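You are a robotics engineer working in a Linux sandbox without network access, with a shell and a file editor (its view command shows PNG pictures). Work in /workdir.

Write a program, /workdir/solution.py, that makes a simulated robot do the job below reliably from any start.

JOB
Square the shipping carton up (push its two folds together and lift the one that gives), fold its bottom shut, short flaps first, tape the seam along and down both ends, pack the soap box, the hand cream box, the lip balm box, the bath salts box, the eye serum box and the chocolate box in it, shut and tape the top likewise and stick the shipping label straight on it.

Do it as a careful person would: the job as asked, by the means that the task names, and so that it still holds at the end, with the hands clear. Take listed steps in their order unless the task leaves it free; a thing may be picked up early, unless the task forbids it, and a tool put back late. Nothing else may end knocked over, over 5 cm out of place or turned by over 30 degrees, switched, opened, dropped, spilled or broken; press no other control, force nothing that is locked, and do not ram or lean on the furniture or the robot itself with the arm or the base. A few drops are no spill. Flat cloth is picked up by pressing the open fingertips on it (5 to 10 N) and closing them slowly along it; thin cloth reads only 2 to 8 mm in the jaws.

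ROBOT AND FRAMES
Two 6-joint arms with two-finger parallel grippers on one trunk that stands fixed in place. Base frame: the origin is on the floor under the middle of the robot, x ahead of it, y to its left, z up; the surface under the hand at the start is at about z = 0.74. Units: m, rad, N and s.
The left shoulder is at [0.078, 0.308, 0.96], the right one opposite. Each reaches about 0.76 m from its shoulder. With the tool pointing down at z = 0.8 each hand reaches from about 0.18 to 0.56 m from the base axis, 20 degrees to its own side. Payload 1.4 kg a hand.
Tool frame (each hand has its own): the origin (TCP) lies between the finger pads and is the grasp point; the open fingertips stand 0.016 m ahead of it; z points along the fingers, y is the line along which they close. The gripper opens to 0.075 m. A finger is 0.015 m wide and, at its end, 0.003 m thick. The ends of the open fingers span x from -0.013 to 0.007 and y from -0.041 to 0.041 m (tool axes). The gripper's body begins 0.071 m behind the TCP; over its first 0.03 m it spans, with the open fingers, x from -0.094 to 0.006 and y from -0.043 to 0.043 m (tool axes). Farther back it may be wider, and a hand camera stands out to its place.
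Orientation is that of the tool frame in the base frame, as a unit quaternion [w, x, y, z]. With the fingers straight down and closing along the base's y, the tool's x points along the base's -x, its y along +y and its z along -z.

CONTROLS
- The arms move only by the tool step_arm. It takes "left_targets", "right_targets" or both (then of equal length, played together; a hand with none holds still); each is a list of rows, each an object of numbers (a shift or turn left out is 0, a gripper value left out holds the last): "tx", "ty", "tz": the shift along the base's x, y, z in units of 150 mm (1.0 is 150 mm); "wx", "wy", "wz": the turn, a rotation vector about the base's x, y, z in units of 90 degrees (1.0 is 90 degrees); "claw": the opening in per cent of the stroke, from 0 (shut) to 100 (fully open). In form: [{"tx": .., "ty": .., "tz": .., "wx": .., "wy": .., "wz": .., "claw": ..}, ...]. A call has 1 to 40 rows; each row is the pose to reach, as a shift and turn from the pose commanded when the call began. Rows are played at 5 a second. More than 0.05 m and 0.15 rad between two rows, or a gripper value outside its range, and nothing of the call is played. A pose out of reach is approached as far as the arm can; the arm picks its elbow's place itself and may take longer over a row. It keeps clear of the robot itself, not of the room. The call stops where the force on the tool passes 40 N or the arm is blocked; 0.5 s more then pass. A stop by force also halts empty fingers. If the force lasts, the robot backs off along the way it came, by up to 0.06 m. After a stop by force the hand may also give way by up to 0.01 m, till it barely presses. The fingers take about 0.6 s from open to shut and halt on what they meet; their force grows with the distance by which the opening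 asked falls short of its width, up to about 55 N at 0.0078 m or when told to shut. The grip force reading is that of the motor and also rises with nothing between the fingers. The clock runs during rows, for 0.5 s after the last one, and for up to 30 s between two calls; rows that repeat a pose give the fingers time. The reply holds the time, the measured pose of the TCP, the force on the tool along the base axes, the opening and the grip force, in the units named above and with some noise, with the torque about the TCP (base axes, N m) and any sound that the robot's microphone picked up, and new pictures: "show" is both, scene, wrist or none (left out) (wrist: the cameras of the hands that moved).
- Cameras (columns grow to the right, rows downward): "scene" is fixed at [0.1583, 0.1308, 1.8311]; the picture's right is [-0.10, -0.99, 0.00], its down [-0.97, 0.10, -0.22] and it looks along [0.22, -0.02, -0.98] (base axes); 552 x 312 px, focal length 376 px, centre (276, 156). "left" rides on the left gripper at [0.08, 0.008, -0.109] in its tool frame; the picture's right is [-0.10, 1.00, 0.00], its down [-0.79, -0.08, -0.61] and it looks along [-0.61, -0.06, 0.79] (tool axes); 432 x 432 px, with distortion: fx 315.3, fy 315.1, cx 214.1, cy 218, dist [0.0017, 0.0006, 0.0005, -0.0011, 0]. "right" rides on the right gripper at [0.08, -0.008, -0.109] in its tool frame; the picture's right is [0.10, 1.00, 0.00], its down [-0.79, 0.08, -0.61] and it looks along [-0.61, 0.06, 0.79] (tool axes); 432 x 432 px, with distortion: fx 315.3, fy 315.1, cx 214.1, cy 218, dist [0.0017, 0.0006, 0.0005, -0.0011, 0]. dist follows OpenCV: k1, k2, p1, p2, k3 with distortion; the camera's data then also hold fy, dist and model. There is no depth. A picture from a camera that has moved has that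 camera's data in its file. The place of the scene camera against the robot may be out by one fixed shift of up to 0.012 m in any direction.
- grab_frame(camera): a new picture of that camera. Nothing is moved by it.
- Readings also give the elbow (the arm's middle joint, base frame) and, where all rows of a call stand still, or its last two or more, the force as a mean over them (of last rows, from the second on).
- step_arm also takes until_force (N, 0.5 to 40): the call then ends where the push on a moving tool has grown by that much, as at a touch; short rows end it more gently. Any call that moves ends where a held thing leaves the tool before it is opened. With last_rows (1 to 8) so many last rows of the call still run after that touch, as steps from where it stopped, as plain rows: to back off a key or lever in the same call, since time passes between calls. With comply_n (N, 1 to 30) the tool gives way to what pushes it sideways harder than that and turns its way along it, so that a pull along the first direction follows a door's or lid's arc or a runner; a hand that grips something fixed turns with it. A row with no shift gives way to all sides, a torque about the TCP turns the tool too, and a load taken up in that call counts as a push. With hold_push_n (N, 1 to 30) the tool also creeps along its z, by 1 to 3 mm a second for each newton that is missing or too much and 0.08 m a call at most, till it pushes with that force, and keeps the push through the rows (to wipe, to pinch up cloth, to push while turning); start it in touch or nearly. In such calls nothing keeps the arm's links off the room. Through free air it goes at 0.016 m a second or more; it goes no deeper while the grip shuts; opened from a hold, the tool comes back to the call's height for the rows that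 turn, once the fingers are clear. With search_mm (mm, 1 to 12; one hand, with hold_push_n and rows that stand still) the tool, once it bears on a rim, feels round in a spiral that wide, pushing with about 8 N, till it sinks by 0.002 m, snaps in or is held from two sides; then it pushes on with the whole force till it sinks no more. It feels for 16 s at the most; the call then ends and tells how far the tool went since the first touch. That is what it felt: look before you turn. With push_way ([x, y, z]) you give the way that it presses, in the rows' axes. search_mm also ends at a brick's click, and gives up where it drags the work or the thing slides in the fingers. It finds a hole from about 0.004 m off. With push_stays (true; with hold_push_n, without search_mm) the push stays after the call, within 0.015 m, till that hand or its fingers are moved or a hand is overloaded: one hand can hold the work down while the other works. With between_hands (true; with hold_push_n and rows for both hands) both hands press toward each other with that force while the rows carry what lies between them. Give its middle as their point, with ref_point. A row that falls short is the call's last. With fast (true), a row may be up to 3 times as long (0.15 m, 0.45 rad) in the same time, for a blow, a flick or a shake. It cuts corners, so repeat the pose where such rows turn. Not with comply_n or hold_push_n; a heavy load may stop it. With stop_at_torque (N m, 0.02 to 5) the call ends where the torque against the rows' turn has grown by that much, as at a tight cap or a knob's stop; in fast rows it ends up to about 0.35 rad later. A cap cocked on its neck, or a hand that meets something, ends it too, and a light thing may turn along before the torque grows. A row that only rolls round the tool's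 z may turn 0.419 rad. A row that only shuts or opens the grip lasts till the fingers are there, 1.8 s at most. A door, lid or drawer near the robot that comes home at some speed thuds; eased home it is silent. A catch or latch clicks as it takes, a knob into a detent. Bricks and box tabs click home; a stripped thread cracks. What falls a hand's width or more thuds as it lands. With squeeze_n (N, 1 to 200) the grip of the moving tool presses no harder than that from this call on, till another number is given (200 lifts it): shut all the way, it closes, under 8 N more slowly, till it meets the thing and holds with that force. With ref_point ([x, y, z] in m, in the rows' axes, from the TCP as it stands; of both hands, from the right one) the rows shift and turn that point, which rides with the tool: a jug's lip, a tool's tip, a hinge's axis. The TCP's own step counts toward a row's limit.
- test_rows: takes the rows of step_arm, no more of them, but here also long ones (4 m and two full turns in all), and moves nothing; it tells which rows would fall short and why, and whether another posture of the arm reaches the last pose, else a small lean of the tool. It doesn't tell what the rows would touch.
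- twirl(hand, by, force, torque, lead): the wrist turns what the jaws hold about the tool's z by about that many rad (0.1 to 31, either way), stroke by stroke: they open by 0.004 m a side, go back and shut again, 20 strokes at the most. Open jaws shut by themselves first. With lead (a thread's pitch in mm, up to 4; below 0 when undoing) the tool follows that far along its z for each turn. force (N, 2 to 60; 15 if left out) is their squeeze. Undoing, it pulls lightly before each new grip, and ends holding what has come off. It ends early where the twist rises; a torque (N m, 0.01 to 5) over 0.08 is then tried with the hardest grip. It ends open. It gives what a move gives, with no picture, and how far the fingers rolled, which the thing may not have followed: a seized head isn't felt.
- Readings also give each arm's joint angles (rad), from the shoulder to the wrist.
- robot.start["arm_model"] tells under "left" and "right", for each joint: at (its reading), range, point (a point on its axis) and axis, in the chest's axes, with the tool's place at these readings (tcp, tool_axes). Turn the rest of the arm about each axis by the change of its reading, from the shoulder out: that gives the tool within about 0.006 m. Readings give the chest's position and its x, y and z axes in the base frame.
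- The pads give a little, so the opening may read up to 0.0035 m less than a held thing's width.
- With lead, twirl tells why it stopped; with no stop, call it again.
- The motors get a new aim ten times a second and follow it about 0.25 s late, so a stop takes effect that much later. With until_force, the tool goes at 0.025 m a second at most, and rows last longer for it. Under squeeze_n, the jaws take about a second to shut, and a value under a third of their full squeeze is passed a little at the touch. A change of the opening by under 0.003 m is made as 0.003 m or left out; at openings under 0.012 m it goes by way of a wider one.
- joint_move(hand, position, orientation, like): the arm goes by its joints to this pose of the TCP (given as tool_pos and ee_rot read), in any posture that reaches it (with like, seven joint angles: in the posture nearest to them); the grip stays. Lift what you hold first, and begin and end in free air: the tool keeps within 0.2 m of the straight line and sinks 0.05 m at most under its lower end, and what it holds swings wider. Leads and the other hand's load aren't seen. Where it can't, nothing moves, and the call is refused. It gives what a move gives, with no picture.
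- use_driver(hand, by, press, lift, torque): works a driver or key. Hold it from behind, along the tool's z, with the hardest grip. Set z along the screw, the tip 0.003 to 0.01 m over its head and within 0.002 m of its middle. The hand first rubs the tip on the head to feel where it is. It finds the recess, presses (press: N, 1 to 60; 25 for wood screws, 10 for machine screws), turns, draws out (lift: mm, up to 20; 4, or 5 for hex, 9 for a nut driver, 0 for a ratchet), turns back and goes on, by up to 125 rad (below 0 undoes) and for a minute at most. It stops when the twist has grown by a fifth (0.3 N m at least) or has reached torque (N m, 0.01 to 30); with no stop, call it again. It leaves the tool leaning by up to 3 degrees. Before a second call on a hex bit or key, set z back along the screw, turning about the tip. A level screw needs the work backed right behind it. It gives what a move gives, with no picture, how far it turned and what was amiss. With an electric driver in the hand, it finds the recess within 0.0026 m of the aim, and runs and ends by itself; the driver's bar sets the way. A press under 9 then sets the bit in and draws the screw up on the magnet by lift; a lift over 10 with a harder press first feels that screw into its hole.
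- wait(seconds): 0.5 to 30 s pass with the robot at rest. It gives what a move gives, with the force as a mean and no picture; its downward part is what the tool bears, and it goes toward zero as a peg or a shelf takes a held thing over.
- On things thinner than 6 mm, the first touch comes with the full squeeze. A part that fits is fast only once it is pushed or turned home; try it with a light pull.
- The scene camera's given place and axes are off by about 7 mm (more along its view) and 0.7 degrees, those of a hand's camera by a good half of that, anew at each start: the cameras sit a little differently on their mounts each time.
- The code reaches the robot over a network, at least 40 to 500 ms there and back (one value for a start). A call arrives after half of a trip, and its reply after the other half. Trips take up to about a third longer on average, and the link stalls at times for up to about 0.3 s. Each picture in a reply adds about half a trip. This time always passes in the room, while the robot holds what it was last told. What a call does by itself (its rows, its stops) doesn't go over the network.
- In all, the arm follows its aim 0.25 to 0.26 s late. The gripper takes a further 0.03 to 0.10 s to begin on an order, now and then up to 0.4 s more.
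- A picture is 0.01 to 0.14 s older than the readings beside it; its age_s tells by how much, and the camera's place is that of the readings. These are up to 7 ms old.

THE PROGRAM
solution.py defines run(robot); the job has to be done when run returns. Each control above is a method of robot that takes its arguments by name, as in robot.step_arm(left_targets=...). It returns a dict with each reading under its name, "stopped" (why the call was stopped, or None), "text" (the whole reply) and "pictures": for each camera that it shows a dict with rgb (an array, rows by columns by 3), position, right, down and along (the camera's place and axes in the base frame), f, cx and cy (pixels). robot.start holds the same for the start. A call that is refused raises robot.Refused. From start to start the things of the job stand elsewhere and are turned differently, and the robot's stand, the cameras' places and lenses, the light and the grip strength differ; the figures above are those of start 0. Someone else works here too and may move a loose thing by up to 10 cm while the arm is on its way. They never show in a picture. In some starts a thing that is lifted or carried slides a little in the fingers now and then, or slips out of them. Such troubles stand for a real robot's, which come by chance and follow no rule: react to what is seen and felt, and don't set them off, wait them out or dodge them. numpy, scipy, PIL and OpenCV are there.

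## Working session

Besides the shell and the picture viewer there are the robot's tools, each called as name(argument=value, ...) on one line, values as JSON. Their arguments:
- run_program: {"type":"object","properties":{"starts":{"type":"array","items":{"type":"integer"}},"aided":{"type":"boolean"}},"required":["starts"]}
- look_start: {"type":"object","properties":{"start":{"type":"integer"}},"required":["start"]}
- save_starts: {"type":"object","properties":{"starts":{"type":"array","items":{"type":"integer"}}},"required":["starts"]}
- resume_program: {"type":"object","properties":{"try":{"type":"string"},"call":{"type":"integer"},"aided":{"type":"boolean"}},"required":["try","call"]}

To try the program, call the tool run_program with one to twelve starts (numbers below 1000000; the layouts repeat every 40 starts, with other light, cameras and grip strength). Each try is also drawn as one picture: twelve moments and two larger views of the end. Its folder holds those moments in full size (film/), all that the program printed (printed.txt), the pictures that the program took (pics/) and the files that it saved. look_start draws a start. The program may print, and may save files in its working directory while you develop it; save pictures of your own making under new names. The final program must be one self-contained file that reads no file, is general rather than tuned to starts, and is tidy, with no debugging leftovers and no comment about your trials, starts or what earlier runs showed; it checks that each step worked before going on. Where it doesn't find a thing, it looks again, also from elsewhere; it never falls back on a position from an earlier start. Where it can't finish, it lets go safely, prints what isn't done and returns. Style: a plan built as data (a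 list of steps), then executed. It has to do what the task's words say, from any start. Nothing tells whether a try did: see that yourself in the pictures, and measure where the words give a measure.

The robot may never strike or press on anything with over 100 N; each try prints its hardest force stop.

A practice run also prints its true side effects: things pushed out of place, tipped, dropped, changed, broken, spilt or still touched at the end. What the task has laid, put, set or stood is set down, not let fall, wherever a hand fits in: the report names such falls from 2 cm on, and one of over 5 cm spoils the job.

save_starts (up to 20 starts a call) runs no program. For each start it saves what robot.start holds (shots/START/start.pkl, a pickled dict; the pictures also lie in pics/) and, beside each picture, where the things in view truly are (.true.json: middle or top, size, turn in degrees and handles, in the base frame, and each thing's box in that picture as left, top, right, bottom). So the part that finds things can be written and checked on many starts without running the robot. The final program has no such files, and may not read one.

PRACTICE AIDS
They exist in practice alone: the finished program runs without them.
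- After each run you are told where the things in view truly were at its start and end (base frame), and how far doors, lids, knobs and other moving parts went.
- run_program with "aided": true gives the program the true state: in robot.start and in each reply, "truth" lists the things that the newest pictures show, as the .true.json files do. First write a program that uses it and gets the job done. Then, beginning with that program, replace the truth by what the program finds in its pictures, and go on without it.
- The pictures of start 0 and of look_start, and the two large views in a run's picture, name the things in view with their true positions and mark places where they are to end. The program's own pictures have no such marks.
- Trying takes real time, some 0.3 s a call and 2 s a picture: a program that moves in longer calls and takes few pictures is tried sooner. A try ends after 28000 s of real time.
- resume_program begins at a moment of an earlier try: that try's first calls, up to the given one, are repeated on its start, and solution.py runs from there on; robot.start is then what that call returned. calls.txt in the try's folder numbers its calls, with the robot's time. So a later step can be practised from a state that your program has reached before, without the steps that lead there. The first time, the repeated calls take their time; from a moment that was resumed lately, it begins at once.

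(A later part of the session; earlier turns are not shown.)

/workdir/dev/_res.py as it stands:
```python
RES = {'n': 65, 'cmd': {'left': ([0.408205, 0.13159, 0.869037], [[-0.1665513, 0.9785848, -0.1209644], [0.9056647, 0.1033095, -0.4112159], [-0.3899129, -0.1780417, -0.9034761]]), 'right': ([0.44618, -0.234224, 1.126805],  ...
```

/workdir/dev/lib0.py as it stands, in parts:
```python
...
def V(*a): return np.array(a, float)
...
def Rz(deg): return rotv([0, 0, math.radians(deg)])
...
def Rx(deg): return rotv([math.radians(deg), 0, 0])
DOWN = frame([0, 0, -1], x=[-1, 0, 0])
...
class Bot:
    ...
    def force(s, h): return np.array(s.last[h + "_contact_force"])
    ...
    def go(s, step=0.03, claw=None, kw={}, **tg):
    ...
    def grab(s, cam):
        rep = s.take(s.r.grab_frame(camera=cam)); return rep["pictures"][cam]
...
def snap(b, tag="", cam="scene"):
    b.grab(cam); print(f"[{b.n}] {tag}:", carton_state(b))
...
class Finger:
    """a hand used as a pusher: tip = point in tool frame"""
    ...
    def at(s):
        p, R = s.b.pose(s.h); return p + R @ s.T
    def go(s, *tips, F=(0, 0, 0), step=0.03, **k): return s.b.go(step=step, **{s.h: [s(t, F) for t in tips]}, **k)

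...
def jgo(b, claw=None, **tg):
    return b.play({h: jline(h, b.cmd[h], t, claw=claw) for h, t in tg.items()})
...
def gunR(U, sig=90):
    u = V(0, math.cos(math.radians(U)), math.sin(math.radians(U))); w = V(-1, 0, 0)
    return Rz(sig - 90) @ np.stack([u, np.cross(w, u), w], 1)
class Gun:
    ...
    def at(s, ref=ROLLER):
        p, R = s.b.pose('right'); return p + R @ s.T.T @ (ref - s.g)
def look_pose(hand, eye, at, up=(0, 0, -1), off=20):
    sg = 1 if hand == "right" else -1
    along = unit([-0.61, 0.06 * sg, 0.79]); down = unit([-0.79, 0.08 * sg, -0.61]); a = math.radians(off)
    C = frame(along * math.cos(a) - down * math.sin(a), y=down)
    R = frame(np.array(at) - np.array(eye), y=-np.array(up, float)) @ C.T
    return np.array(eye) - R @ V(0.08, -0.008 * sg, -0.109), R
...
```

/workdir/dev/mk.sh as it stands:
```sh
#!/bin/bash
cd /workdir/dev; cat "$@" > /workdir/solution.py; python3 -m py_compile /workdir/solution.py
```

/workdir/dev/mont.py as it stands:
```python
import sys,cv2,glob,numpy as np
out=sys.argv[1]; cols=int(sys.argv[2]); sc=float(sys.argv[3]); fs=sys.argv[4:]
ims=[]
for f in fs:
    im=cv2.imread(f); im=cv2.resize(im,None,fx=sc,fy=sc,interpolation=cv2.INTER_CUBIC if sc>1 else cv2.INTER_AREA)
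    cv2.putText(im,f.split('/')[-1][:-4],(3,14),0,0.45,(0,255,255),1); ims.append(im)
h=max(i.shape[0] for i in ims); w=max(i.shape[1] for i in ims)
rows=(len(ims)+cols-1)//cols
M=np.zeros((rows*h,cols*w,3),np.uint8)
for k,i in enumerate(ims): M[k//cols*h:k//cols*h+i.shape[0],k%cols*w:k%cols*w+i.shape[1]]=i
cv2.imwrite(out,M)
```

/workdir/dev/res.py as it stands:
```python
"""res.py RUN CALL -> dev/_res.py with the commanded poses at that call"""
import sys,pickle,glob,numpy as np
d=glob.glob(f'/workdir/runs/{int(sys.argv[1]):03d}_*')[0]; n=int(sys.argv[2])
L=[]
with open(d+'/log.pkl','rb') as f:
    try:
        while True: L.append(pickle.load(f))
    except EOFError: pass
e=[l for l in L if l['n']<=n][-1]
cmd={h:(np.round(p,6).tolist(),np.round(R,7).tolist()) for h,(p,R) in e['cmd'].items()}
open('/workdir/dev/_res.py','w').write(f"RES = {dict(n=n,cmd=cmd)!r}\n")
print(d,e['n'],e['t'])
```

```bash
cd /workdir/dev; cat lib0.py; cat lib1.py; cat e20.py
```

```text
import math, time
import numpy as np
import cv2
from scipy.spatial.transform import Rotation as Rot

MODEL = {'arm_model': {'left': {'at': [-0.09041, 0.15795, 0.0, 1.75493, 1.22819, 1.58371, -0.09669], 'range': [[-2.58309, 3.01942], [-1.53589, 2.05949], [0.0, 0.0], [0.03491, 3.05433], [-1.53589, 1.53589], [0.03491, 3.10669], [-2.05949, 2.05949]], 'point': [[0.06, 0.3, -0.0409], [0.0799, 0.3018, 0.0], [0.0799, 0.3018, 0.0], [0.1213, 0.3055, 0.2607], [0.3712, 0.3282, 0.2351], [0.4105, 0.3318, 0.1611], [0.3712, 0.3287, 0.1258]], 'axis': [[0.0, 0.0, -1.0], [-0.0902, 0.9959, 0.0], [0.0, 0.0, 0.0], [-0.0902, 0.9959, 0.0], [-0.0902, 0.9959, 0.0], [0.9959, 0.0902, 0.0005], [0.0006, -0.013, 0.9999]], 'slides': [False, False, False, False, False, False, False], 'tcp': [0.3271, 0.3306, -0.0052], 'tool_axes': [[-1.0, 0.0064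, 0.0007], [0.0064, 0.9999, 0.013], [-0.0006, 0.013, -0.9999]]}, 'right': {'at': [0.78976, 0.33807, 0.0, 1.52751, 1.27479, 1.57272, 0.78697], 'range': [[-2.58309, 3.01942], [-1.53589, 2.05949], [0.0, 0.0], [0.03491, 3.05433], [-1.53589, 1.53589], [0.03491, 3.10669], [-2.05949, 2.05949]], 'point': [[0.06, -0.3, -0.0409], [0.0741, -0.2858, 0.0], [0.0741, -0.2858, 0.0], [0.1357, -0.2236, 0.2491], [0.313, -0.0447, 0.2353], [0.3409, -0.0166, 0.1613], [0.3132, -0.0447, 0.126]], 'axis': [[0.0, 0.0, 1.0], [-0.7102, 0.704, 0.0], [0.0, 0.0, 0.0], [-0.7102, 0.704, 0.0], [-0.7102, 0.704, 0.0], [-0.704, -0.7102, -0.0012], [0.0022, -0.0005, -1.0]], 'slides': [False, False, False, False, False, False, False], 'tcp': [0.2695, -0.0449, -0.0051], 'tool_axes': [[-1.0, -0.0028, -0.0022], [-0.0028, 1.0, -0.0005], [0.0022, -0.0005, -1.0]]}}, 'chest position': [-0.0, 0.0, 0.9602]}
KP = np.array([80, 80, 80, 10, 10, 10.0])
HANDS = ("left", "right")
def V(*a): return np.array(a, float)
def unit(v):
    v = np.asarray(v, float); return v / (np.linalg.norm(v) + 1e-12)
def rotv(v): return Rot.from_rotvec(np.asarray(v, float)).as_matrix()
def logr(R): return Rot.from_matrix(R).as_rotvec()
def quat_to_R(q): return Rot.from_quat([q[1], q[2], q[3], q[0]]).as_matrix()
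def R_to_quat(R):
    x, y, z, w = Rot.from_matrix(R).as_quat(); return [float(w), float(x), float(y), float(z)]
def frame(z, x=None, y=None):
    z = unit(z)
    if x is not None:
        x = unit(np.asarray(x, float) - z * np.dot(x, z)); y = np.cross(z, x)
    else:
        y = unit(np.asarray(y, float) - z * np.dot(y, z)); x = np.cross(y, z)
    return np.stack([x, y, z], 1)
def Rz(deg): return rotv([0, 0, math.radians(deg)])
def Ry(deg): return rotv([0, math.radians(deg), 0])
def Rx(deg): return rotv([math.radians(deg), 0, 0])
DOWN = frame([0, 0, -1], x=[-1, 0, 0])

def rodr(a, t):
    K = np.array([[0, -a[2], a[1]], [a[2], 0, -a[0]], [-a[1], a[0], 0]])
    return np.eye(3) + math.sin(t) * K + (1 - math.cos(t)) * K @ K

L1, L2, OFF, L3, LZ, LX, R0, ZS = 0.264, 0.2523, -0.240, 0.074, 0.1664, 0.044, 0.02, 0.9602
LIM = np.array([[-2.583, 3.019], [-1.536, 2.059], [0.035, 3.054], [-1.536, 1.536], [0.035, 3.107], [-2.059, 2.059]])
def aik(h, p, R):
    """joint angles and margin (rad; negative = out of range or reach)"""
    sg = 1 if h == 'right' else -1
    W = p - LZ * R[:, 2] - LX * R[:, 0] - V(0.06, -0.3 * sg, ZS)
    az = math.atan2(W[1], W[0]); er = V(math.cos(az), math.sin(az), 0); et = V(-er[1], er[0], 0)
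    z = R[:, 2]; b = math.asin(max(-1, min(1, z @ et))); phi = math.atan2(z @ er, -z[2])
    if phi < -2: phi += 2 * math.pi
    x0 = -(math.cos(phi) * er + math.sin(phi) * V(0, 0, 1)); c = math.atan2(R[:, 0] @ np.cross(z, x0), R[:, 0] @ x0)
    r = math.hypot(W[0], W[1]) - R0 - L3 * math.sin(phi); hh = W[2] + L3 * math.cos(phi)
    d = math.hypot(r, hh); ce = (d * d - L1 * L1 - L2 * L2) / (2 * L1 * L2)
    e = math.acos(max(-1, min(1, ce)))
    q2 = math.atan2(r, hh) - math.atan2(L2 * math.sin(e), L1 + L2 * math.cos(e)); q3 = e - OFF
    q = V(az * sg, q2, q3, math.pi - phi - q2 - q3, math.pi / 2 - sg * b, sg * c)
    m = min(np.minimum(q - LIM[:, 0], LIM[:, 1] - q).min(), (L1 + L2 - 0.003 - d) * 10)
    return q, m
class Kin:
    IDX = [0, 1, 3, 4, 5, 6]
    def __init__(s, start, hand):
        m = start["arm_model"][hand]
        c = np.array(start["chest position"]); 
        s.at = np.array(m["at"])[s.IDX]; s.lim = np.array(m["range"])[s.IDX]
        s.pt = np.array(m["point"])[s.IDX] + c
        s.ax = np.array([unit(a) for a in np.array(m["axis"])[s.IDX]])
        s.p0 = np.array(m["tcp"]) + c
        s.R0 = Rot.from_matrix(np.array(m["tool_axes"]).T).as_matrix()
    def fk(s, q, full=False):
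        R = np.eye(3); t = np.zeros(3); P = []; A = []
        for i in range(6):
            P.append(R @ s.pt[i] + t); A.append(R @ s.ax[i])
            r = rodr(s.ax[i], q[i] - s.at[i])
            t = t + R @ (s.pt[i] - r @ s.pt[i]); R = R @ r
        p = R @ s.p0 + t
        if full: return p, R @ s.R0, np.array(P), np.array(A)
        return p, R @ s.R0
    def jac(s, q):
        p, R, P, A = s.fk(q, True)
        return np.vstack([np.cross(A, p - P).T, A.T])
    def ik(s, p, R, q0, n=60):
        q = np.array(q0, float)
        for _ in range(n):
            pp, RR, P, A = s.fk(q, True)
            e = np.r_[p - pp, 0.2 * logr(R @ RR.T)]
            if e @ e < 1e-9: break
            J = np.vstack([np.cross(A, pp - P).T, 0.2 * A.T])
            dq = J.T @ np.linalg.solve(J @ J.T + 1e-4 * np.eye(6), e)
            dq *= min(1, 0.5 / (np.abs(dq).max() + 1e-9))
            q = np.clip(q + dq, s.lim[:, 0], s.lim[:, 1])
        return q, float(np.linalg.norm(e))
    def margin(s, q): return float(np.minimum(q - s.lim[:, 0], s.lim[:, 1] - q).min())

class Bot:
    def __init__(s, robot):
        s.r = robot; s.last = robot.start; s.n = 0
        s.kin = {h: Kin(robot.start if "arm_model" in robot.start else MODEL, h) for h in HANDS}
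        s.cmd = {h: s.pose(h) for h in HANDS}
        if "RES" in globals():
            s.n = RES["n"]; s.cmd = {h: (np.array(p), Rot.from_matrix(R).as_matrix()) for h, (p, R) in RES["cmd"].items()}
    def pose(s, h): return np.array(s.last[h + "_tool_pos"]), quat_to_R(s.last[h + "_ee_rot"])
    def q(s, h): return np.array(s.last[h + "_joint angles"])[Kin.IDX]
    def force(s, h): return np.array(s.last[h + "_contact_force"])
    def take(s, rep):
        s.n += 1
        s.last = {**s.last, **rep}; return rep
    def log(s):
        import pickle
        with open("log.pkl", "ab") as f:
            pickle.dump(dict(n=s.n, cmd=dict(s.cmd), **{k: v for k, v in s.last.items() if k != "pictures"}), f)
    def bias(s, h, p, R, F, at=None, M=(0, 0, 0)):
        """pose to command so that the tool stands at p, R while it exerts F at the point 'at'"""
        k = s.kin[h]; q, m = aik(h, np.array(p, float), R)
        if m < 0: print('  bias IK', h, np.round(p, 3), q.round(2), round(m, 2))
        F = np.array(F, float); M = np.array(M, float) + (np.cross(np.array(at) - p, F) if at is not None else 0)
        p0, R0_ = k.fk(q); p1, R1 = k.fk(q + k.jac(q).T @ np.r_[F, M] / KP)
        return np.array(p) + p1 - p0, R1 @ R0_.T @ R
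    def play(s, paths, **kw):
        """paths: hand -> list of (p, R, claw)"""
        n = max(len(p) for p in paths.values())
        if s.kin:
            for h, path in paths.items():
                q = s.q(h)
                for j, (p, R, c) in enumerate(path):
                    q, e = aik(h, p, R)
                    if e < 0:
                        print(f"  IK! {h} row {j}/{len(path)} e={e:.4f} p={p.round(3)} q={q.round(2)}"); break
        for i in range(0, n, 40):
            a = {}
            for h, path in paths.items():
                path = (path + [path[-1]] * (n - len(path)))[i:i + 40]
                p0, R0 = s.cmd[h]; rows = []
                for p, R, c in path:
                    t = (p - p0) / 0.15; w = logr(R @ R0.T) / (math.pi / 2)
                    row = dict(zip(("tx", "ty", "tz", "wx", "wy", "wz"), map(float, np.r_[t, w])))
                    if c is not None: row["claw"] = float(c)
                    rows.append(row)
                a[h + "_targets"] = rows
            rep = s.take(s.r.step_arm(**a, **kw))
            for h, path in paths.items():
                pp = (path + [path[-1]] * (n - len(path)))[i:i + 40][-1]
                s.cmd[h] = (pp[0], pp[1])
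            extra = [l for l in rep["text"].split("\n") if not l.startswith(("t:", "left_", "right_", "left joints", "right joints", "chest", "truth", "stops so far"))]
            if extra: print(f"  [{s.n}] NOTE", [e[:110] for e in extra])
            if rep["stopped"] or any("short" in l or "reach" in l for l in extra):
                for h in paths: s.cmd[h] = s.pose(h)
                break
        s.log()
        return rep
    def line(s, a, b, step=0.03, rstep=0.12, claw=None, n=None):
        (p0, R0), (p1, R1) = a, b
        w = logr(R1 @ R0.T)
        n = n or max(1, math.ceil(np.linalg.norm(p1 - p0) / step), math.ceil(np.linalg.norm(w) / rstep))
        return [(p0 + (p1 - p0) * k / n, rotv(w * k / n) @ R0, claw) for k in range(1, n + 1)]
    def go(s, step=0.03, claw=None, kw={}, **tg):
        paths = {}
        for h, way in tg.items():
            if isinstance(way, tuple): way = [way]
            cur = s.cmd[h]; path = []
            for p, R in way:
                b = (np.array(p, float), cur[1] if R is None else R)
                path += s.line(cur, b, step, claw=claw); cur = b
            paths[h] = path
        return s.play(paths, **kw)
    def grab(s, cam):
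        rep = s.take(s.r.grab_frame(camera=cam)); return rep["pictures"][cam]
    def show(s, tag="", hands=HANDS):
        for h in hands:
            p, R = s.pose(h); pc, Rc = s.cmd[h]
            print(f"[{s.n}] {tag} t={s.last['t']:.1f} {h[0]} p={p.round(4)} err={((p-pc)*1000).round(1)} rerr={np.degrees(logr(R@Rc.T)).round(1)} F={s.force(h)} op={s.last[h+'_opening']} q={s.q(h).round(2)}")
    def truth(s, name):
        for t in s.last.get("truth", []):
            if t["name"] == name: return t
    def grip(s, h, claw, n=4, **kw):
        p, R = s.cmd[h]
        return s.play({h: [(p, R, claw)] * n}, **kw)
    def settle(s, h, p, R, n=2):
        for _ in range(n):
            pm, Rm = s.pose(h); pc, Rc = s.cmd[h]
            s.go(**{h: (pc + (p - pm), R @ Rm.T @ Rc)})
def cam_pose(hand, eye, at, up):
    """tool pose that puts the hand camera at eye looking at 'at' with picture-up 'up'"""
    sg = 1 if hand == "right" else -1
    along = unit([-0.61, 0.06 * sg, 0.79]); down = unit([-0.79, 0.08 * sg, -0.61])
    C = frame(along, y=down)
    W = frame(np.array(at) - np.array(eye), y=-np.array(up, float))
    R = W @ C.T
    return np.array(eye) - R @ V(0.08, -0.008 * sg, -0.109), R
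def carton_state(b):
    out = []; head = ""
    for t in b.last.get("truth", []):
        n = t["name"]
        if n == "shipping carton": head = f"C{t['centre']} yaw {t['yaw']} tilt {t['tilt']}"
        elif n.startswith("shipping carton") and "now" in t:
            w = n.split()[2:4]
            out.append(w[0][0].upper() + w[1][0] + f"={t['now']:g}")
    return " ".join([head] + sorted(out))
def snap(b, tag="", cam="scene"):
    b.grab(cam); print(f"[{b.n}] {tag}:", carton_state(b))
def brief(b, tag="", hands=HANDS):
    s = f"[{b.n}] {tag} t={b.last['t']:.0f}"
    for h in hands:
        p, R = b.pose(h); pc, Rc = b.cmd[h]
        s += f" | {h[0]} {p.round(3)} e{((p-pc)*1000).round(0)} r{np.degrees(logr(R@Rc.T)).round(0)} F{b.force(h).round(0)} op{b.last[h+'_opening']*1000:.0f}"
    print(s.replace(". ", " ").replace(".]", "]"))
np.set_printoptions(suppress=True, linewidth=200)
class Finger:
    """a hand used as a pusher: tip = point in tool frame"""
    def __init__(s, b, h, R, T=(0, 0, 0.016)): s.b, s.h, s.R, s.T = b, h, R, np.array(T, float)
    def __call__(s, tip, F=(0, 0, 0), R=None):
        R = s.R if R is None else R
        return s.b.bias(s.h, np.array(tip, float) - R @ s.T, R, F, tip)
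    def at(s):
        p, R = s.b.pose(s.h); return p + R @ s.T
    def go(s, *tips, F=(0, 0, 0), step=0.03, **k): return s.b.go(step=step, **{s.h: [s(t, F) for t in tips]}, **k)

def hover(F, tip, n=2):
    """bring the measured tip to 'tip' by correcting the command"""
    b = F.b
    for _ in range(n):
        e = np.array(tip) - F.at()
        if np.linalg.norm(e) < 0.0012: break
        p, R = b.cmd[F.h]; b.go(**{F.h: (p + e, R)})
def shift(b, h, *ds, step=0.01, **k):
    p, R = b.cmd[h]
    return b.go(step=step, **{h: [(p + np.array(d, float), R) for d in ds]}, **k)
def sync(b, ps, step=0.012, claw=None, **kw):
    """both hands through the same list of waypoints, in step"""
    path = {h: [] for h in ps[0]}; cur = dict(b.cmd)
    for p in ps:
        st = p.get("step", step); hs = [h for h in HANDS if h in p]
        n = max(len(b.line(cur[h], p[h], st)) for h in hs)
        for h in hs: path[h] += b.line(cur[h], p[h], n=n, claw=p.get("claw", claw)); cur[h] = p[h]
    return b.play({h: v for h, v in path.items() if h in HANDS}, **kw)
def wall_angle(b):
    for t in b.last.get("truth", []):
        if t["name"].endswith(("left wall", "right wall")): return t["now"]
        if t["name"].endswith("back wall"): return 180 - t["now"]
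def afk(h, q):
    sg = 1 if h == 'right' else -1
    az = q[0] * sg; phi = math.pi - q[1] - q[2] - q[3]; b = (math.pi / 2 - q[4]) * sg; c = q[5] * sg
    er = V(math.cos(az), math.sin(az), 0); et = V(-er[1], er[0], 0); ez = V(0, 0, 1)
    z = math.cos(b) * (math.sin(phi) * er - math.cos(phi) * ez) + math.sin(b) * et
    x0 = -(math.cos(phi) * er + math.sin(phi) * ez); x = math.cos(c) * x0 + math.sin(c) * np.cross(z, x0)
    e = q[2] + OFF
    r = R0 + L1 * math.sin(q[1]) + L2 * math.sin(q[1] + e) + L3 * math.sin(phi); hh = L1 * math.cos(q[1]) + L2 * math.cos(q[1] + e) - L3 * math.cos(phi)
    return V(0.06, -0.3 * sg, ZS) + r * er + hh * ez + LZ * z + LX * x, np.stack([x, np.cross(z, x), z], 1)
def jline(h, a, b, step=0.035, rstep=0.12, claw=None):
    qa, qb = aik(h, *a)[0], aik(h, *b)[0]
    for n in range(1, 200):
        P = [afk(h, qa + (qb - qa) * k / n) for k in range(n + 1)]
        if all(np.linalg.norm(u[0] - v[0]) < step and np.linalg.norm(logr(u[1] @ v[1].T)) < rstep for u, v in zip(P, P[1:])): break
    return [(p, R, claw) for p, R in P[1:-1]] + [(b[0], b[1], claw)]
def jgo(b, claw=None, **tg):
    return b.play({h: jline(h, b.cmd[h], t, claw=claw) for h, t in tg.items()})
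ROLLER = V(0.141, -0.05, 0); GRIP = V(-0.06, -0.018, -0.004); COM = V(0.01, 0, 0)
def gunR(U, sig=90):
    u = V(0, math.cos(math.radians(U)), math.sin(math.radians(U))); w = V(-1, 0, 0)
    return Rz(sig - 90) @ np.stack([u, np.cross(w, u), w], 1)
class Gun:
    def __init__(s, b, T, grip=GRIP): s.b, s.T, s.g = b, T, grip
    def __call__(s, at, G, ref=ROLLER, F=(0, 0, 0), wt=4.6):
        o = np.array(at) - G @ ref; p = o + G @ s.g; F = np.array(F, float); W = V(0, 0, wt)
        return s.b.bias('right', p, G @ s.T, F + W, M=np.cross(o + G @ COM - p, W) + np.cross(np.array(at) - p, F))
    def at(s, ref=ROLLER):
        p, R = s.b.pose('right'); return p + R @ s.T.T @ (ref - s.g)
def look_pose(hand, eye, at, up=(0, 0, -1), off=20):
    sg = 1 if hand == "right" else -1
    along = unit([-0.61, 0.06 * sg, 0.79]); down = unit([-0.79, 0.08 * sg, -0.61]); a = math.radians(off)
    C = frame(along * math.cos(a) - down * math.sin(a), y=down)
    R = frame(np.array(at) - np.array(eye), y=-np.array(up, float)) @ C.T
    return np.array(eye) - R @ V(0.08, -0.008 * sg, -0.109), R
SIDE = {'left': 1, 'right': -1}
def turn(b, c0, yaw0, c1, yaw1, sense=1, p0=65, p1=-22, lean=52, roll=-80, F=6, half=0.1135, zc=0.90, look=None):
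    """c0: grip middle now, c1: grip middle after the quarter turn"""
    if sense < 0: p0, p1 = p1, p0
    def pose(c, yaw, pitch, F, out=0):
        Y = Rz(yaw); d = {}
        for h in HANDS:
            s = SIDE[h]; R = Y @ Ry(-pitch) @ Rx(-s * lean) @ Rz(-s * roll) @ DOWN
            d[h] = Finger(b, h, R, (0.004, 0, 0.016))(c + Y @ V(0, s * (half + out), 0), Y @ V(0, -s * F, 0))
        return d
    up = V(0, 0, 1)
    sync(b, [pose(c0 + 0.05 * up, yaw0, p0, 0, 0.07)], step=0.03, claw=0)
    sync(b, [dict(pose(c0, yaw0, p0, 0, 0.025), step=0.025), pose(c0, yaw0, p0, 0), pose(c0, yaw0, p0, F)]); brief(b, 'held'); look and look()
    ps = []
    for k in np.linspace(0, 1, 9):
        c = c0 + (c1 - c0) * k; a = math.radians(90 * k)
        c[2] += 0.012 + (zc - 0.012 - (c0[2] + c1[2]) / 2) * math.sin(2 * a) ** 0.7 * (0 < k < 1)
        ps.append(dict(pose(c, yaw0 + (yaw1 - yaw0) * k, p0 + (p1 - p0) * k, F), step=0.02))
    for pp in ([ps] if not look else [ps[:2], ps[2:4], ps[4:6], ps[6:8], ps[8:]]): sync(b, pp); brief(b, 'turned'); look and look()
    sync(b, [dict(pose(c1 - 0.006 * up, yaw1, p1, F), step=0.005), pose(c1 - 0.003 * up, yaw1, p1, 0), pose(c1, yaw1, p1, 0, 0.025)]); brief(b, 'down'); look and look()
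def erect(b, c, yaw, goal, xo=-0.02, look=lambda *a: None):
    Y = Rz(yaw); P = lambda y, z: V(c[0], c[1], 0) + Y @ V(xo, y, z)
    L = Finger(b, 'left', Y @ Ry(-15) @ Rx(-35) @ DOWN); R = Finger(b, 'right', Y @ Ry(-20) @ Rx(6) @ DOWN)
    sync(b, [dict(left=L(P(0.128, 0.83)), right=R(P(-0.278, 0.83)), step=0.035), dict(left=L(P(0.128, 0.757)), right=R(P(-0.278, 0.757)), step=0.02), dict(left=L(P(0.128, 0.733)), right=R(P(-0.278, 0.733)), step=0.005)], claw=0)
    zl = L.at()[2]; zr = R.at()[2]
    def push(F, up, w=0):
        A, C = P(0.113, zl + up), P(-0.268, zr + 0.001); d = unit(C - A)
        return dict(left=L(A, F * d - V(0, 0, w)), right=R(C, -F * d - V(0, 0, 1)))
    sync(b, [dict(left=L(P(0.128, zl + 0.003)), right=R(P(-0.278, zr + 0.005))), push(3, 0, 2), push(21, 0, 2)])
    sync(b, [push(21, 0.022)], step=0.006)
    def hold(m, psi, span, rise, F, pl, pr, ll, lr, roll=0, hy=None):
        d = Rz(psi) @ V(0, span, rise); u = unit(d); Z = Rz(psi if hy is None else hy)
        return dict(left=L(m + d / 2, -F * u, R=Z @ Ry(-pl) @ Rx(-ll) @ Rz(roll) @ DOWN), right=R(m - d / 2, F * u, R=Z @ Ry(-pr) @ Rx(lr) @ Rz(-roll) @ DOWN))
    m0 = P(-0.0775, 0); m1 = V(goal[0] + 0.01, goal[1], 0)
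    def shape(al, be, F):
        a, e = math.radians(al), math.radians(be); k = min(1, max(0, (al + be - 35) / 100))
        A = V(0.2215 * math.cos(a) + 0.003, zl + 0.2215 * math.sin(a)); C = V(-0.149 * math.cos(e) - 0.006, zr - 0.004 + 0.149 * math.sin(e))
        m = m0 + (m1 - m0) * k + V(0, 0, (A[1] + C[1]) / 2)
        return hold(m, yaw * (1 - k), A[0] - C[0], A[1] - C[1], F, 15 - 10 * k, 20 - 15 * k, 35 + 10 * k, 6 + 39 * k)
    sync(b, [shape(11, 4, 21), shape(11, 12, 15), shape(10, 25, 11)], step=0.008)
    sync(b, [shape(15, 42, 7), shape(27, 58, 5), shape(38, 78, 5), shape(42, 93, 6), shape(42, 93, 8)], step=0.015); look('135')
    g = V(goal[0], goal[1], 0); air = lambda m, z, F, p, r, psi=0, span=0.16: hold(m + V(0, 0, z), psi, span, 0, F, p, p, 45, 45, r, psi * 0.45)
    sync(b, [air(m1, 0.92, 8, 5, 5), air(m1, 0.955, 8, 0, 30)], step=0.02)
    sync(b, [air(g, 0.955, 8, -8, 55)], step=0.02)
    sync(b, [air(g, 0.93, 8, -12, 70), air(g, 0.905, 8, -12, 78), air(g, 0.897, 8, -2, 84, 34)], step=0.02); look('air3')
    sync(b, [air(g, 0.88, 8, -2, 84, 34)], step=0.006)
    sync(b, [air(g, 0.883, 2, 0, 80, 34, 0.18), air(g, 0.883, 0, 10, 70, 34, 0.30), air(g, 0.89, 0, 15, 55, 26, 0.35)], step=0.012); look('free')
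def upright(b):
    for cam in ('scene', 'left', 'right'):
        b.grab(cam); T = {t['name'][16:]: t for t in b.last['truth'] if t['name'].startswith('shipping carton')}
        if '' in T and 'inside' in T:
            c = V(*T['inside']['top']); c[2] = T['']['centre'][2]; a = wall_angle(b) or 90; yaw = T['']['yaw'] + 90
            return c + Rz(yaw) @ V(0, -0.075 * math.cos(math.radians(a)), 0), (yaw + 90) % 180 - 90
def shorts(b, c, yaw, zh, look, angles=((0, 30), (60, 90), (115, 135)), r=0.052):
    Y = Rz(yaw); F = {h: Finger(b, h, DOWN) for h in HANDS}
    def pose(ph, f, out=0, up=0):
        a = math.radians(ph); d = {}
        for h in HANDS:
            s = SIDE[h]; n = V(0, s * math.cos(a), math.sin(a))
            tip = V(c[0], c[1], zh + up) + Y @ (V(0, s * (0.11 - r * math.sin(a)), r * math.cos(a)) + n * (0.006 + out))
            d[h] = F[h](tip, -f * Y @ n, R=Y @ Ry(-25 + 0.08 * ph) @ Rx(-s * np.interp(ph, [0, 90, 135], [45, 35, 27])) @ DOWN)
        return d
    sync(b, [dict(pose(0, 0, 0.05), step=0.03), pose(0, 0)], claw=0)
    for aa in angles: sync(b, [pose(a, 6) for a in aa]); look(aa)
    sync(b, [pose(a, 0) for a in (110, 80, 50, 20)] + [pose(0, 0, 0.04, 0.02)], step=0.02); look('off')
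def longs(b, c, yaw, zh, look):
    Y = Rz(yaw); F = {h: Finger(b, h, DOWN) for h in HANDS}; o = V(c[0], c[1], zh)
    def flap(h, ph, fx=0, dn=0, out=0, up=0, side=0):
        a = math.radians(ph); k = lambda *v: np.interp(ph, [0, 55, 90], v); s = SIDE[h]; n = V(s * math.cos(a), 0, math.sin(a)); r = k(0.058, 0.054, 0.048)
        tip = o + Y @ (V(s * (0.075 - r * math.sin(a)), s * side, up + r * math.cos(a)) + n * (0.01 + out))
        R = Ry(-k(18, 10, 10) - 60 * side) @ Rx(-k(52, 48, 40)) @ Rz(-25) if s > 0 else Ry(-k(50, 45, 35)) @ Rx(k(35, 30, 20))
        return F[h](tip, Y @ V(-s * fx, 0, -dn), R=Y @ R @ DOWN)
    def both(far, near, fx=0, dl=0, dr=0, **k): return dict(left=flap('left', far, fx, dl, **k), right=flap('right', near, fx, dr, **k))
    wall = lambda fx=0, out=0, up=0: F['right'](o + Y @ V(-0.083 - out, 0, up - 0.02), Y @ V(fx, 0, 0), R=Y @ Ry(-45) @ Rx(35) @ Rz(-35) @ DOWN)
    sync(b, [dict(both(0, 0, out=0.02, up=0.005, side=0.15), step=0.03), dict(both(0, 0, out=0.025, up=0.012), step=0.025)], claw=0)
    sync(b, [both(0, 0), both(5, 5, 5), both(22, 25, 7.5, 2, 3), both(22, 55, 5, 2, 7), both(18, 88, 1, 1, 8), both(15, 88, 0, 0, 10)]); look('near')
    b.take(b.r.wait(seconds=5))
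    sync(b, [both(12, 88), both(12, 60), both(12, 45, out=0.005), dict(left=flap('left', 12), right=wall(0, 0.02, 0.05)), dict(left=flap('left', 12), right=wall(0, 0.015)), dict(left=flap('left', 12), right=wall())], step=0.015); look('wall')
    for st in ([(25, 4, 2), (50, 5, 5)], [(70, 3, 7), (88, 0, 10)]):
        sync(b, [dict(left=flap('left', ph, fx, dn), right=wall(fx)) for ph, fx, dn in st]); look(st)
    b.take(b.r.wait(seconds=5))
    sync(b, [dict(left=flap('left', 88), right=wall()), dict(left=flap('left', 65), right=wall(0, 0.015)), dict(left=flap('left', 45, out=0.01), right=wall(0, 0.02, 0.03)), dict(left=flap('left', 45, out=0.02, side=0.13), right=wall(0, 0.03, 0.08), step=0.03)], step=0.012); look('off')
def take_gun(b, c0, yaw, c1=V(0.36, -0.22, 0.769)):
    G0 = Rz(yaw); up = V(0, 0, 1); T = Ry(-10) @ DOWN; g1 = V(-0.075, -0.018, -0.004); p = c0 + G0 @ g1
    jgo(b, right=(p + 0.16 * up, G0 @ T), claw=70)
    b.go(right=(p + 0.03 * up, G0 @ T)); b.go(right=(p, G0 @ T), step=0.01); b.grip('right', 0); brief(b, 'grip', ['right'])
    gun = Gun(b, T, g1); G1 = Rz(-42); O = V(0, 0, 0)
    b.go(right=[gun(c0 + 0.005 * up, G0, O), gun(c0 + 0.03 * up, G0, O), gun(c1 + 0.03 * up, G1, O)], step=0.015)
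    b.go(right=[gun(c1 + 0.002 * up, G1, O), gun(c1, G1, O, wt=0)], step=0.006); b.grip('right', 70)
    b.go(right=(b.cmd['right'][0] + 0.12 * up, None)); b.grab('scene'); t = b.truth('blue tape gun'); print(t)
    if t: c1 = V(*t['centre']); G1 = Rz(t['yaw'])
    T = Rz(180) @ DOWN; p = c1 + G1 @ GRIP
    jgo(b, right=(p + 0.12 * up, G1 @ T))
    b.go(right=(p + 0.02 * up, G1 @ T)); b.go(right=(p, G1 @ T), step=0.01); b.settle('right', p, G1 @ T, 1); b.grip('right', 0); brief(b, 'grip', ['right'])
    gun = Gun(b, T)
    b.go(right=[gun(c1 + 0.005 * up, G1, O), gun(c1 + 0.22 * up, G1, O)], step=0.02)
    jgo(b, right=gun(V(0.44, -0.22, 0.88), gunR(-95))); brief(b, 'up', ['right'])
    return gun
def run(robot):
    b = Bot(robot); c, yaw = V(0.447, 0.042, 0.864), 4; Y = Rz(yaw); o = V(c[0], c[1], 0.916)
    gun = Gun(b, Rz(180) @ DOWN)
    def G(y, z, U, fy=0, fz=0, x=0): return gun(o + Y @ V(x, y, z), gunR(U, 90 + yaw), F=Y @ V(0, fy, fz), wt=4.6)
    def st(tag, *ps, step=0.01):
        rep = b.go(right=list(ps), step=step); brief(b, tag, ['right']); print('   roller', (Y.T @ (gun.at() - o)).round(3)); return 'rip' in rep['text']
    L = Finger(b, 'left', Y @ Rx(-35) @ Rz(-90) @ DOWN)
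    b.go(left=L(o + Y @ V(0, 0.05, 0.0), (0, -3, -25)), step=0.01)
    for U, F in ((-75, 9), (-50, 8), (-25, 8)):
        b.go(right=[G(-0.14, -0.03, U)], step=0.02)
        hit = st('press', G(-0.11, -0.03, U), G(-0.11, -0.03, U, F)) | st('up', G(-0.11, -0.005, U, F)); snap(b, U)
        if hit: break
        b.go(right=[G(-0.14, -0.01, U)], step=0.02)
    st('edge', G(-0.11, 0.012, U, F - 2), G(-0.10, 0.02, U - 10, 4, -2)); snap(b); b.grab('left')
```

```bash
cd /workdir; ls runs | tail -5; ls runs/050_start13 runs/050_start13/film runs/050_start13/pics; cat runs/050_start13/printed.txt; tail -12 runs/050_start13/calls.txt
```

```text
046_start13
047_start13
048_start13
049_start13
050_start13
runs/050_start13:
calls.txt
film
film.png
log.pkl
pics
printed.txt
solution.py

runs/050_start13/film:
00_140s.png
01_140s.png
02_150s.png
03_150s.png
04_150s.png
05_150s.png
06_150s.png
07_152s.png
08_152s.png
09_152s.png
10_152s.png
11_152s.png

runs/050_start13/pics:
090_left.json
090_left.png
096_scene.json
096_scene.png
098_scene.json
098_scene.png
099_left.json
099_left.png
  [68] NOTE ['heard: rip, snap', 'stopped in row 11 (right hand): the arm was blocked; the commanded pose is now the measured one']
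[68] press t=146 | r [ 0.459 -0.155  1.043] e[0 0 0] r[0 0 0] F[ 1 -1 -4] op22
   roller [-0.024 -0.121 -0.06 ]
  [69] NOTE ['heard: rip, snap']
[69] up t=150 | r [ 0.46  -0.09   1.162] e[ 11   9 -14] r[-0  2 -1] F[-1  0 -3] op22
   roller [0.01  0.002 0.094]
[70] -75: C[0.378, 0.055, 0.864] yaw -82.0 tilt 90 Bb=88.3 Bw=91.2 Fb=88.9 Ft=0.2 Lb=89.6 Lw=88.8 Rb=89.6 Rt=-1.2 Rw=88.8
[71] edge t=152 | r [ 0.463 -0.074  1.164] e[ 6  9 -8] r[0 0 2] F[-1 -2 -5] op22
   roller [ 0.016 -0.036  0.061]
[72] : C[0.378, 0.055, 0.864] yaw -82.0 tilt 90 Bb=88.3 Bw=91.2 Fb=88.9 Ft=0.2 Lb=89.6 Lw=88.8 Rb=89.6 Rt=-1.2 Rw=88.8
62 139.2 s step_arm
63 140.4 s step_arm
64 140.5 s grab_frame
65 140.6 s grab_frame
66 141.8 s step_arm
67 143.2 s step_arm
68 146.5 s step_arm
69 150.1 s step_arm
70 150.2 s grab_frame
71 152.0 s step_arm
72 152.1 s grab_frame
73 152.2 s grab_frame
```

```bash
cd /workdir; python dev/mont.py /tmp/m.png 2 1.0 runs/050_start13/film/00_140s.png runs/050_start13/film/02_150s.png runs/050_start13/film/06_150s.png runs/050_start13/film/11_152s.png
```

```text
(no output)
```

View /tmp/m.png

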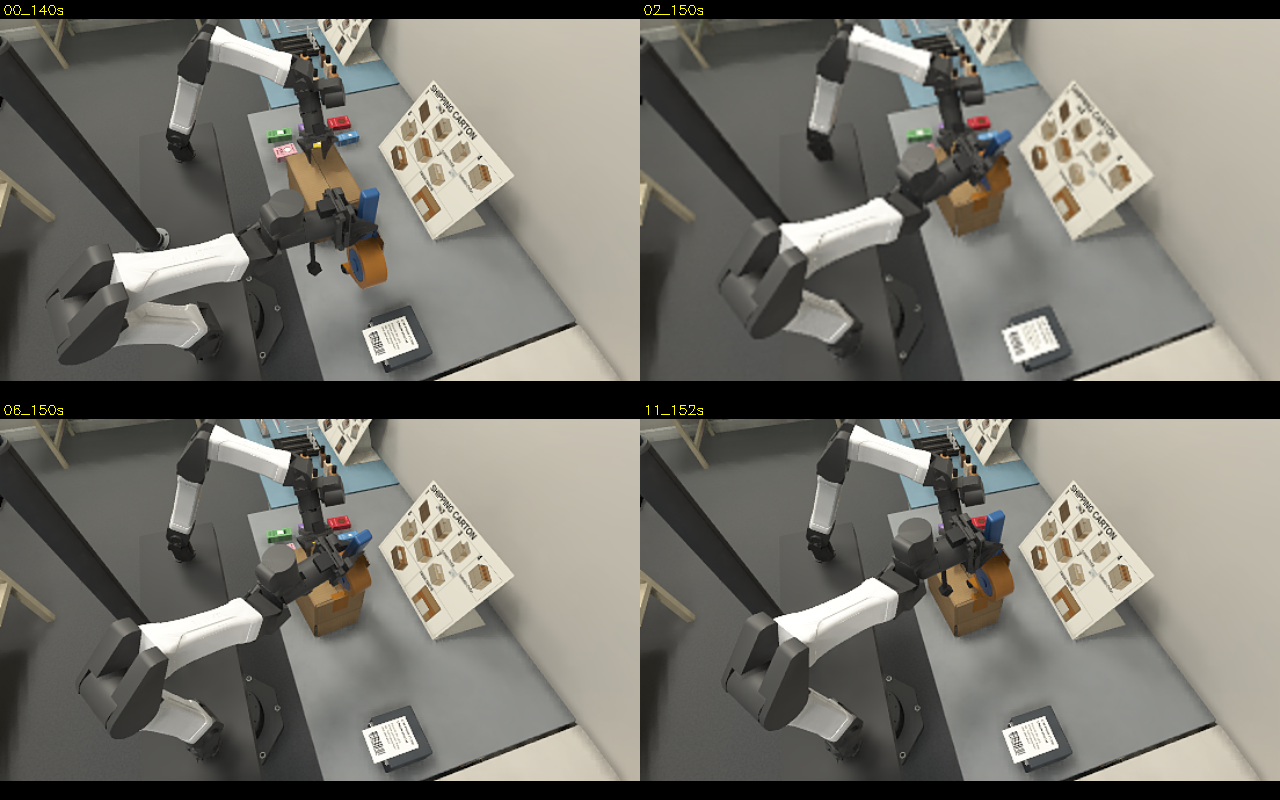

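```bash
cd /workdir; python dev/crop.py /tmp/m.png 3 420 270,110,400,240 runs/050_start13/film/06_150s.png runs/050_start13/film/07_152s.png runs/050_start13/film/11_152s.png; python dev/mont.py /tmp/m2.png 2 1.3 runs/050_start13/pics/099_left.png runs/050_start13/pics/098_scene.png; cat dev/crop.py
```

```text
"""crop.py out cols size x0,y0,x1,y1 files..."""
import sys
from PIL import Image, ImageDraw
out,cols,size,box=sys.argv[1],int(sys.argv[2]),int(sys.argv[3]),tuple(map(int,sys.argv[4].split(','))); fs=sys.argv[5:]
h=int(size*(box[3]-box[1])/(box[2]-box[0])); W=Image.new('RGB',(size*min(cols,len(fs)),h*((len(fs)+cols-1)//cols)))
for i,f in enumerate(fs):
    im=Image.open(f).convert('RGB').crop(box).resize((size,h),Image.LANCZOS); ImageDraw.Draw(im).text((2,2),f.split('/')[-1],fill=(255,255,0)); W.paste(im,(size*(i%cols),h*(i//cols)))
W.save(out)
```

View /tmp/m.png

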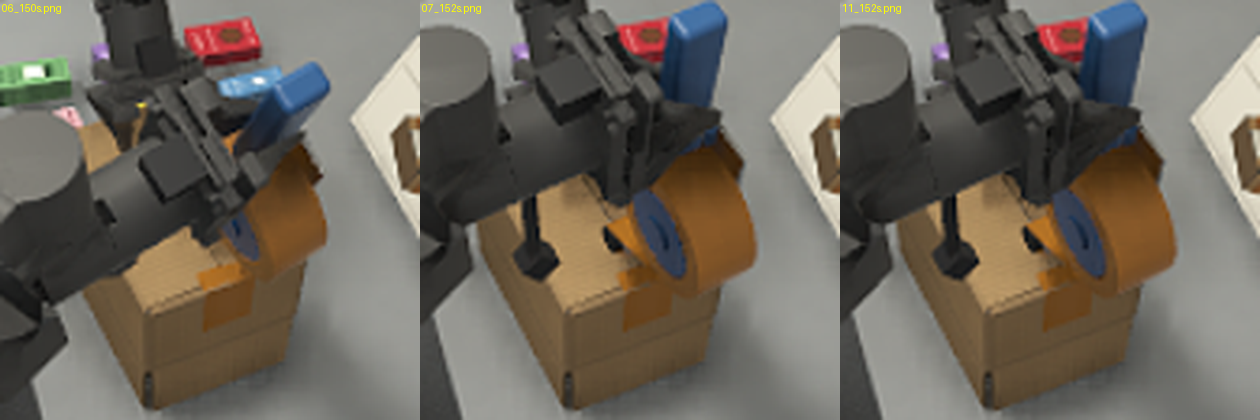

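View /tmp/m2.png

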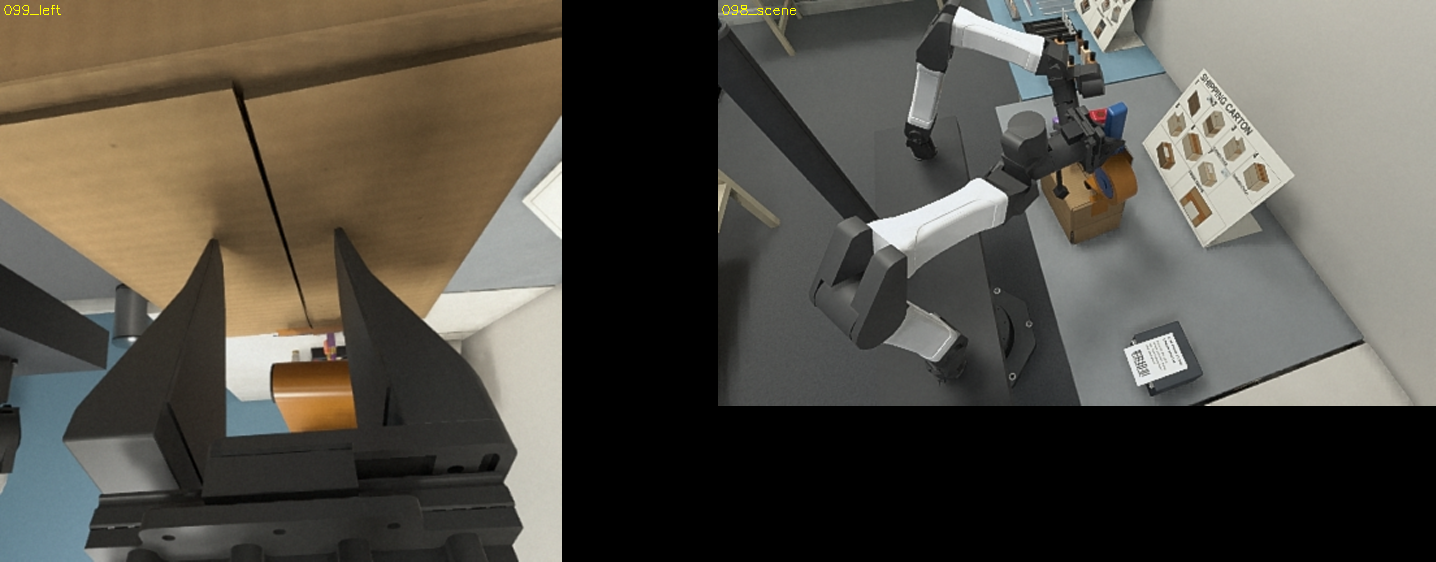

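```bash
cd /workdir/dev
cat > e21.py <<'E'
def run(robot):
    b = Bot(robot); c, yaw = V(0.447, 0.042, 0.864), 4; Y = Rz(yaw); o = V(c[0], c[1], 0.916)
    gun = Gun(b, Rz(180) @ DOWN)
    def G(y, z, U, fy=0, fz=0, x=0, sg=0): return gun(o + Y @ V(x, y, z), gunR(U, 90 + yaw + sg), F=Y @ V(0, fy, fz), wt=4.6)
    def st(tag, *ps, step=0.01):
        rep = b.go(right=list(ps), step=step); print(f'[{b.n}]', tag, 'roller', (Y.T @ (gun.at() - o) * 1000).round(0), b.force('right').round(0))
    L = Finger(b, 'left', Y @ Rx(-35) @ Rz(-90) @ DOWN)
    b.go(left=L(o + Y @ V(0, 0.05, 0.0), (0, -4, -25)), step=0.01)
    st('near', G(-0.14, -0.04, -65), step=0.02)
    st('f0', G(-0.11, -0.038, -65))
    for F, z in ((2, -0.034), (4, -0.03), (6, -0.024), (6, -0.012)): st(f'f{F}', G(-0.11, z, -65, F))
    snap(b)
    st('off', G(-0.11, 0.0, -70, 1), G(-0.11, 0.03, -90))
    st('over', G(-0.10, 0.035, -110), G(-0.08, 0.03, -110)); snap(b); b.grab('left')
    st('press', G(-0.075, 0.022, -110), G(-0.07, 0.022, -110, 1, -8))
    st('roll', G(0.0, 0.022, -108, 2, -8)); snap(b); b.grab('left')
    look = look_pose('left', o + Y @ V(-0.13, 0.30, 0.03), o + Y @ V(0, 0.12, -0.02))
    b.go(left=[L(o + Y @ V(0, 0.05, 0.0)), L(o + Y @ V(0, 0.07, 0.03)), L(o + Y @ V(-0.02, 0.2, 0.04))], step=0.02)
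    jgo(b, left=look); b.grab('left')
    st('roll', G(0.11, 0.022, -102, 2, -8, sg=5)); b.grab('left')
    st('rise', G(0.125, 0.025, -100, 2, 0, sg=8), G(0.19, 0.035, -97, 2, 0, sg=14)); b.grab('left')
    for U in (-85, -75, -65): st(f'cut{U}', G(0.19, 0.03, U, 2, 0, sg=14)); b.grab('left')
    st('away', G(0.19, 0.09, -65, 0, 0, sg=14)); b.grab('left'); snap(b)
E
python res.py 046 65 >/dev/null; ./mk.sh _res.py lib0.py lib1.py e21.py; python dry.py 046 65 -q | tail -30
```

```text
[67] near roller [  29. -132.   14.] [ 1.  1. -4.]
[68] f0 roller [ 28. -99.  18.] [ 1.  1. -4.]
[69] f2 roller [ 23. -80.  33.] [ 1.  1. -4.]
[70] f4 roller [ 15. -62.  48.] [ 1.  1. -4.]
[71] f6 roller [  7. -45.  65.] [ 1.  1. -4.]
[72] f6 roller [  6. -45.  77.] [ 1.  1. -4.]
[73] off roller [ 22. -97.  75.] [ 1.  1. -4.]
[74] over roller [ 13. -71.  60.] [ 1.  1. -4.]
[76] press roller [ -8. -64.   3.] [ 1.  1. -4.]
[77] roll roller [-5. 20.  5.] [ 1.  1. -4.]
[82] roll roller [-10. 124.  -0.] [ 1.  1. -4.]
[84] rise roller [  6. 234.  95.] [ 1.  1. -4.]
[86] cut-85 roller [  6. 236. 103.] [ 1.  1. -4.]
[88] cut-75 roller [  6. 234. 112.] [ 1.  1. -4.]
[90] cut-65 roller [  6. 230. 118.] [ 1.  1. -4.]
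[92] away roller [ 13. 209. 159.] [ 1.  1. -4.]
dry: t 178 worst margin {'left': np.float64(0.27), 'right': 0.17}
```

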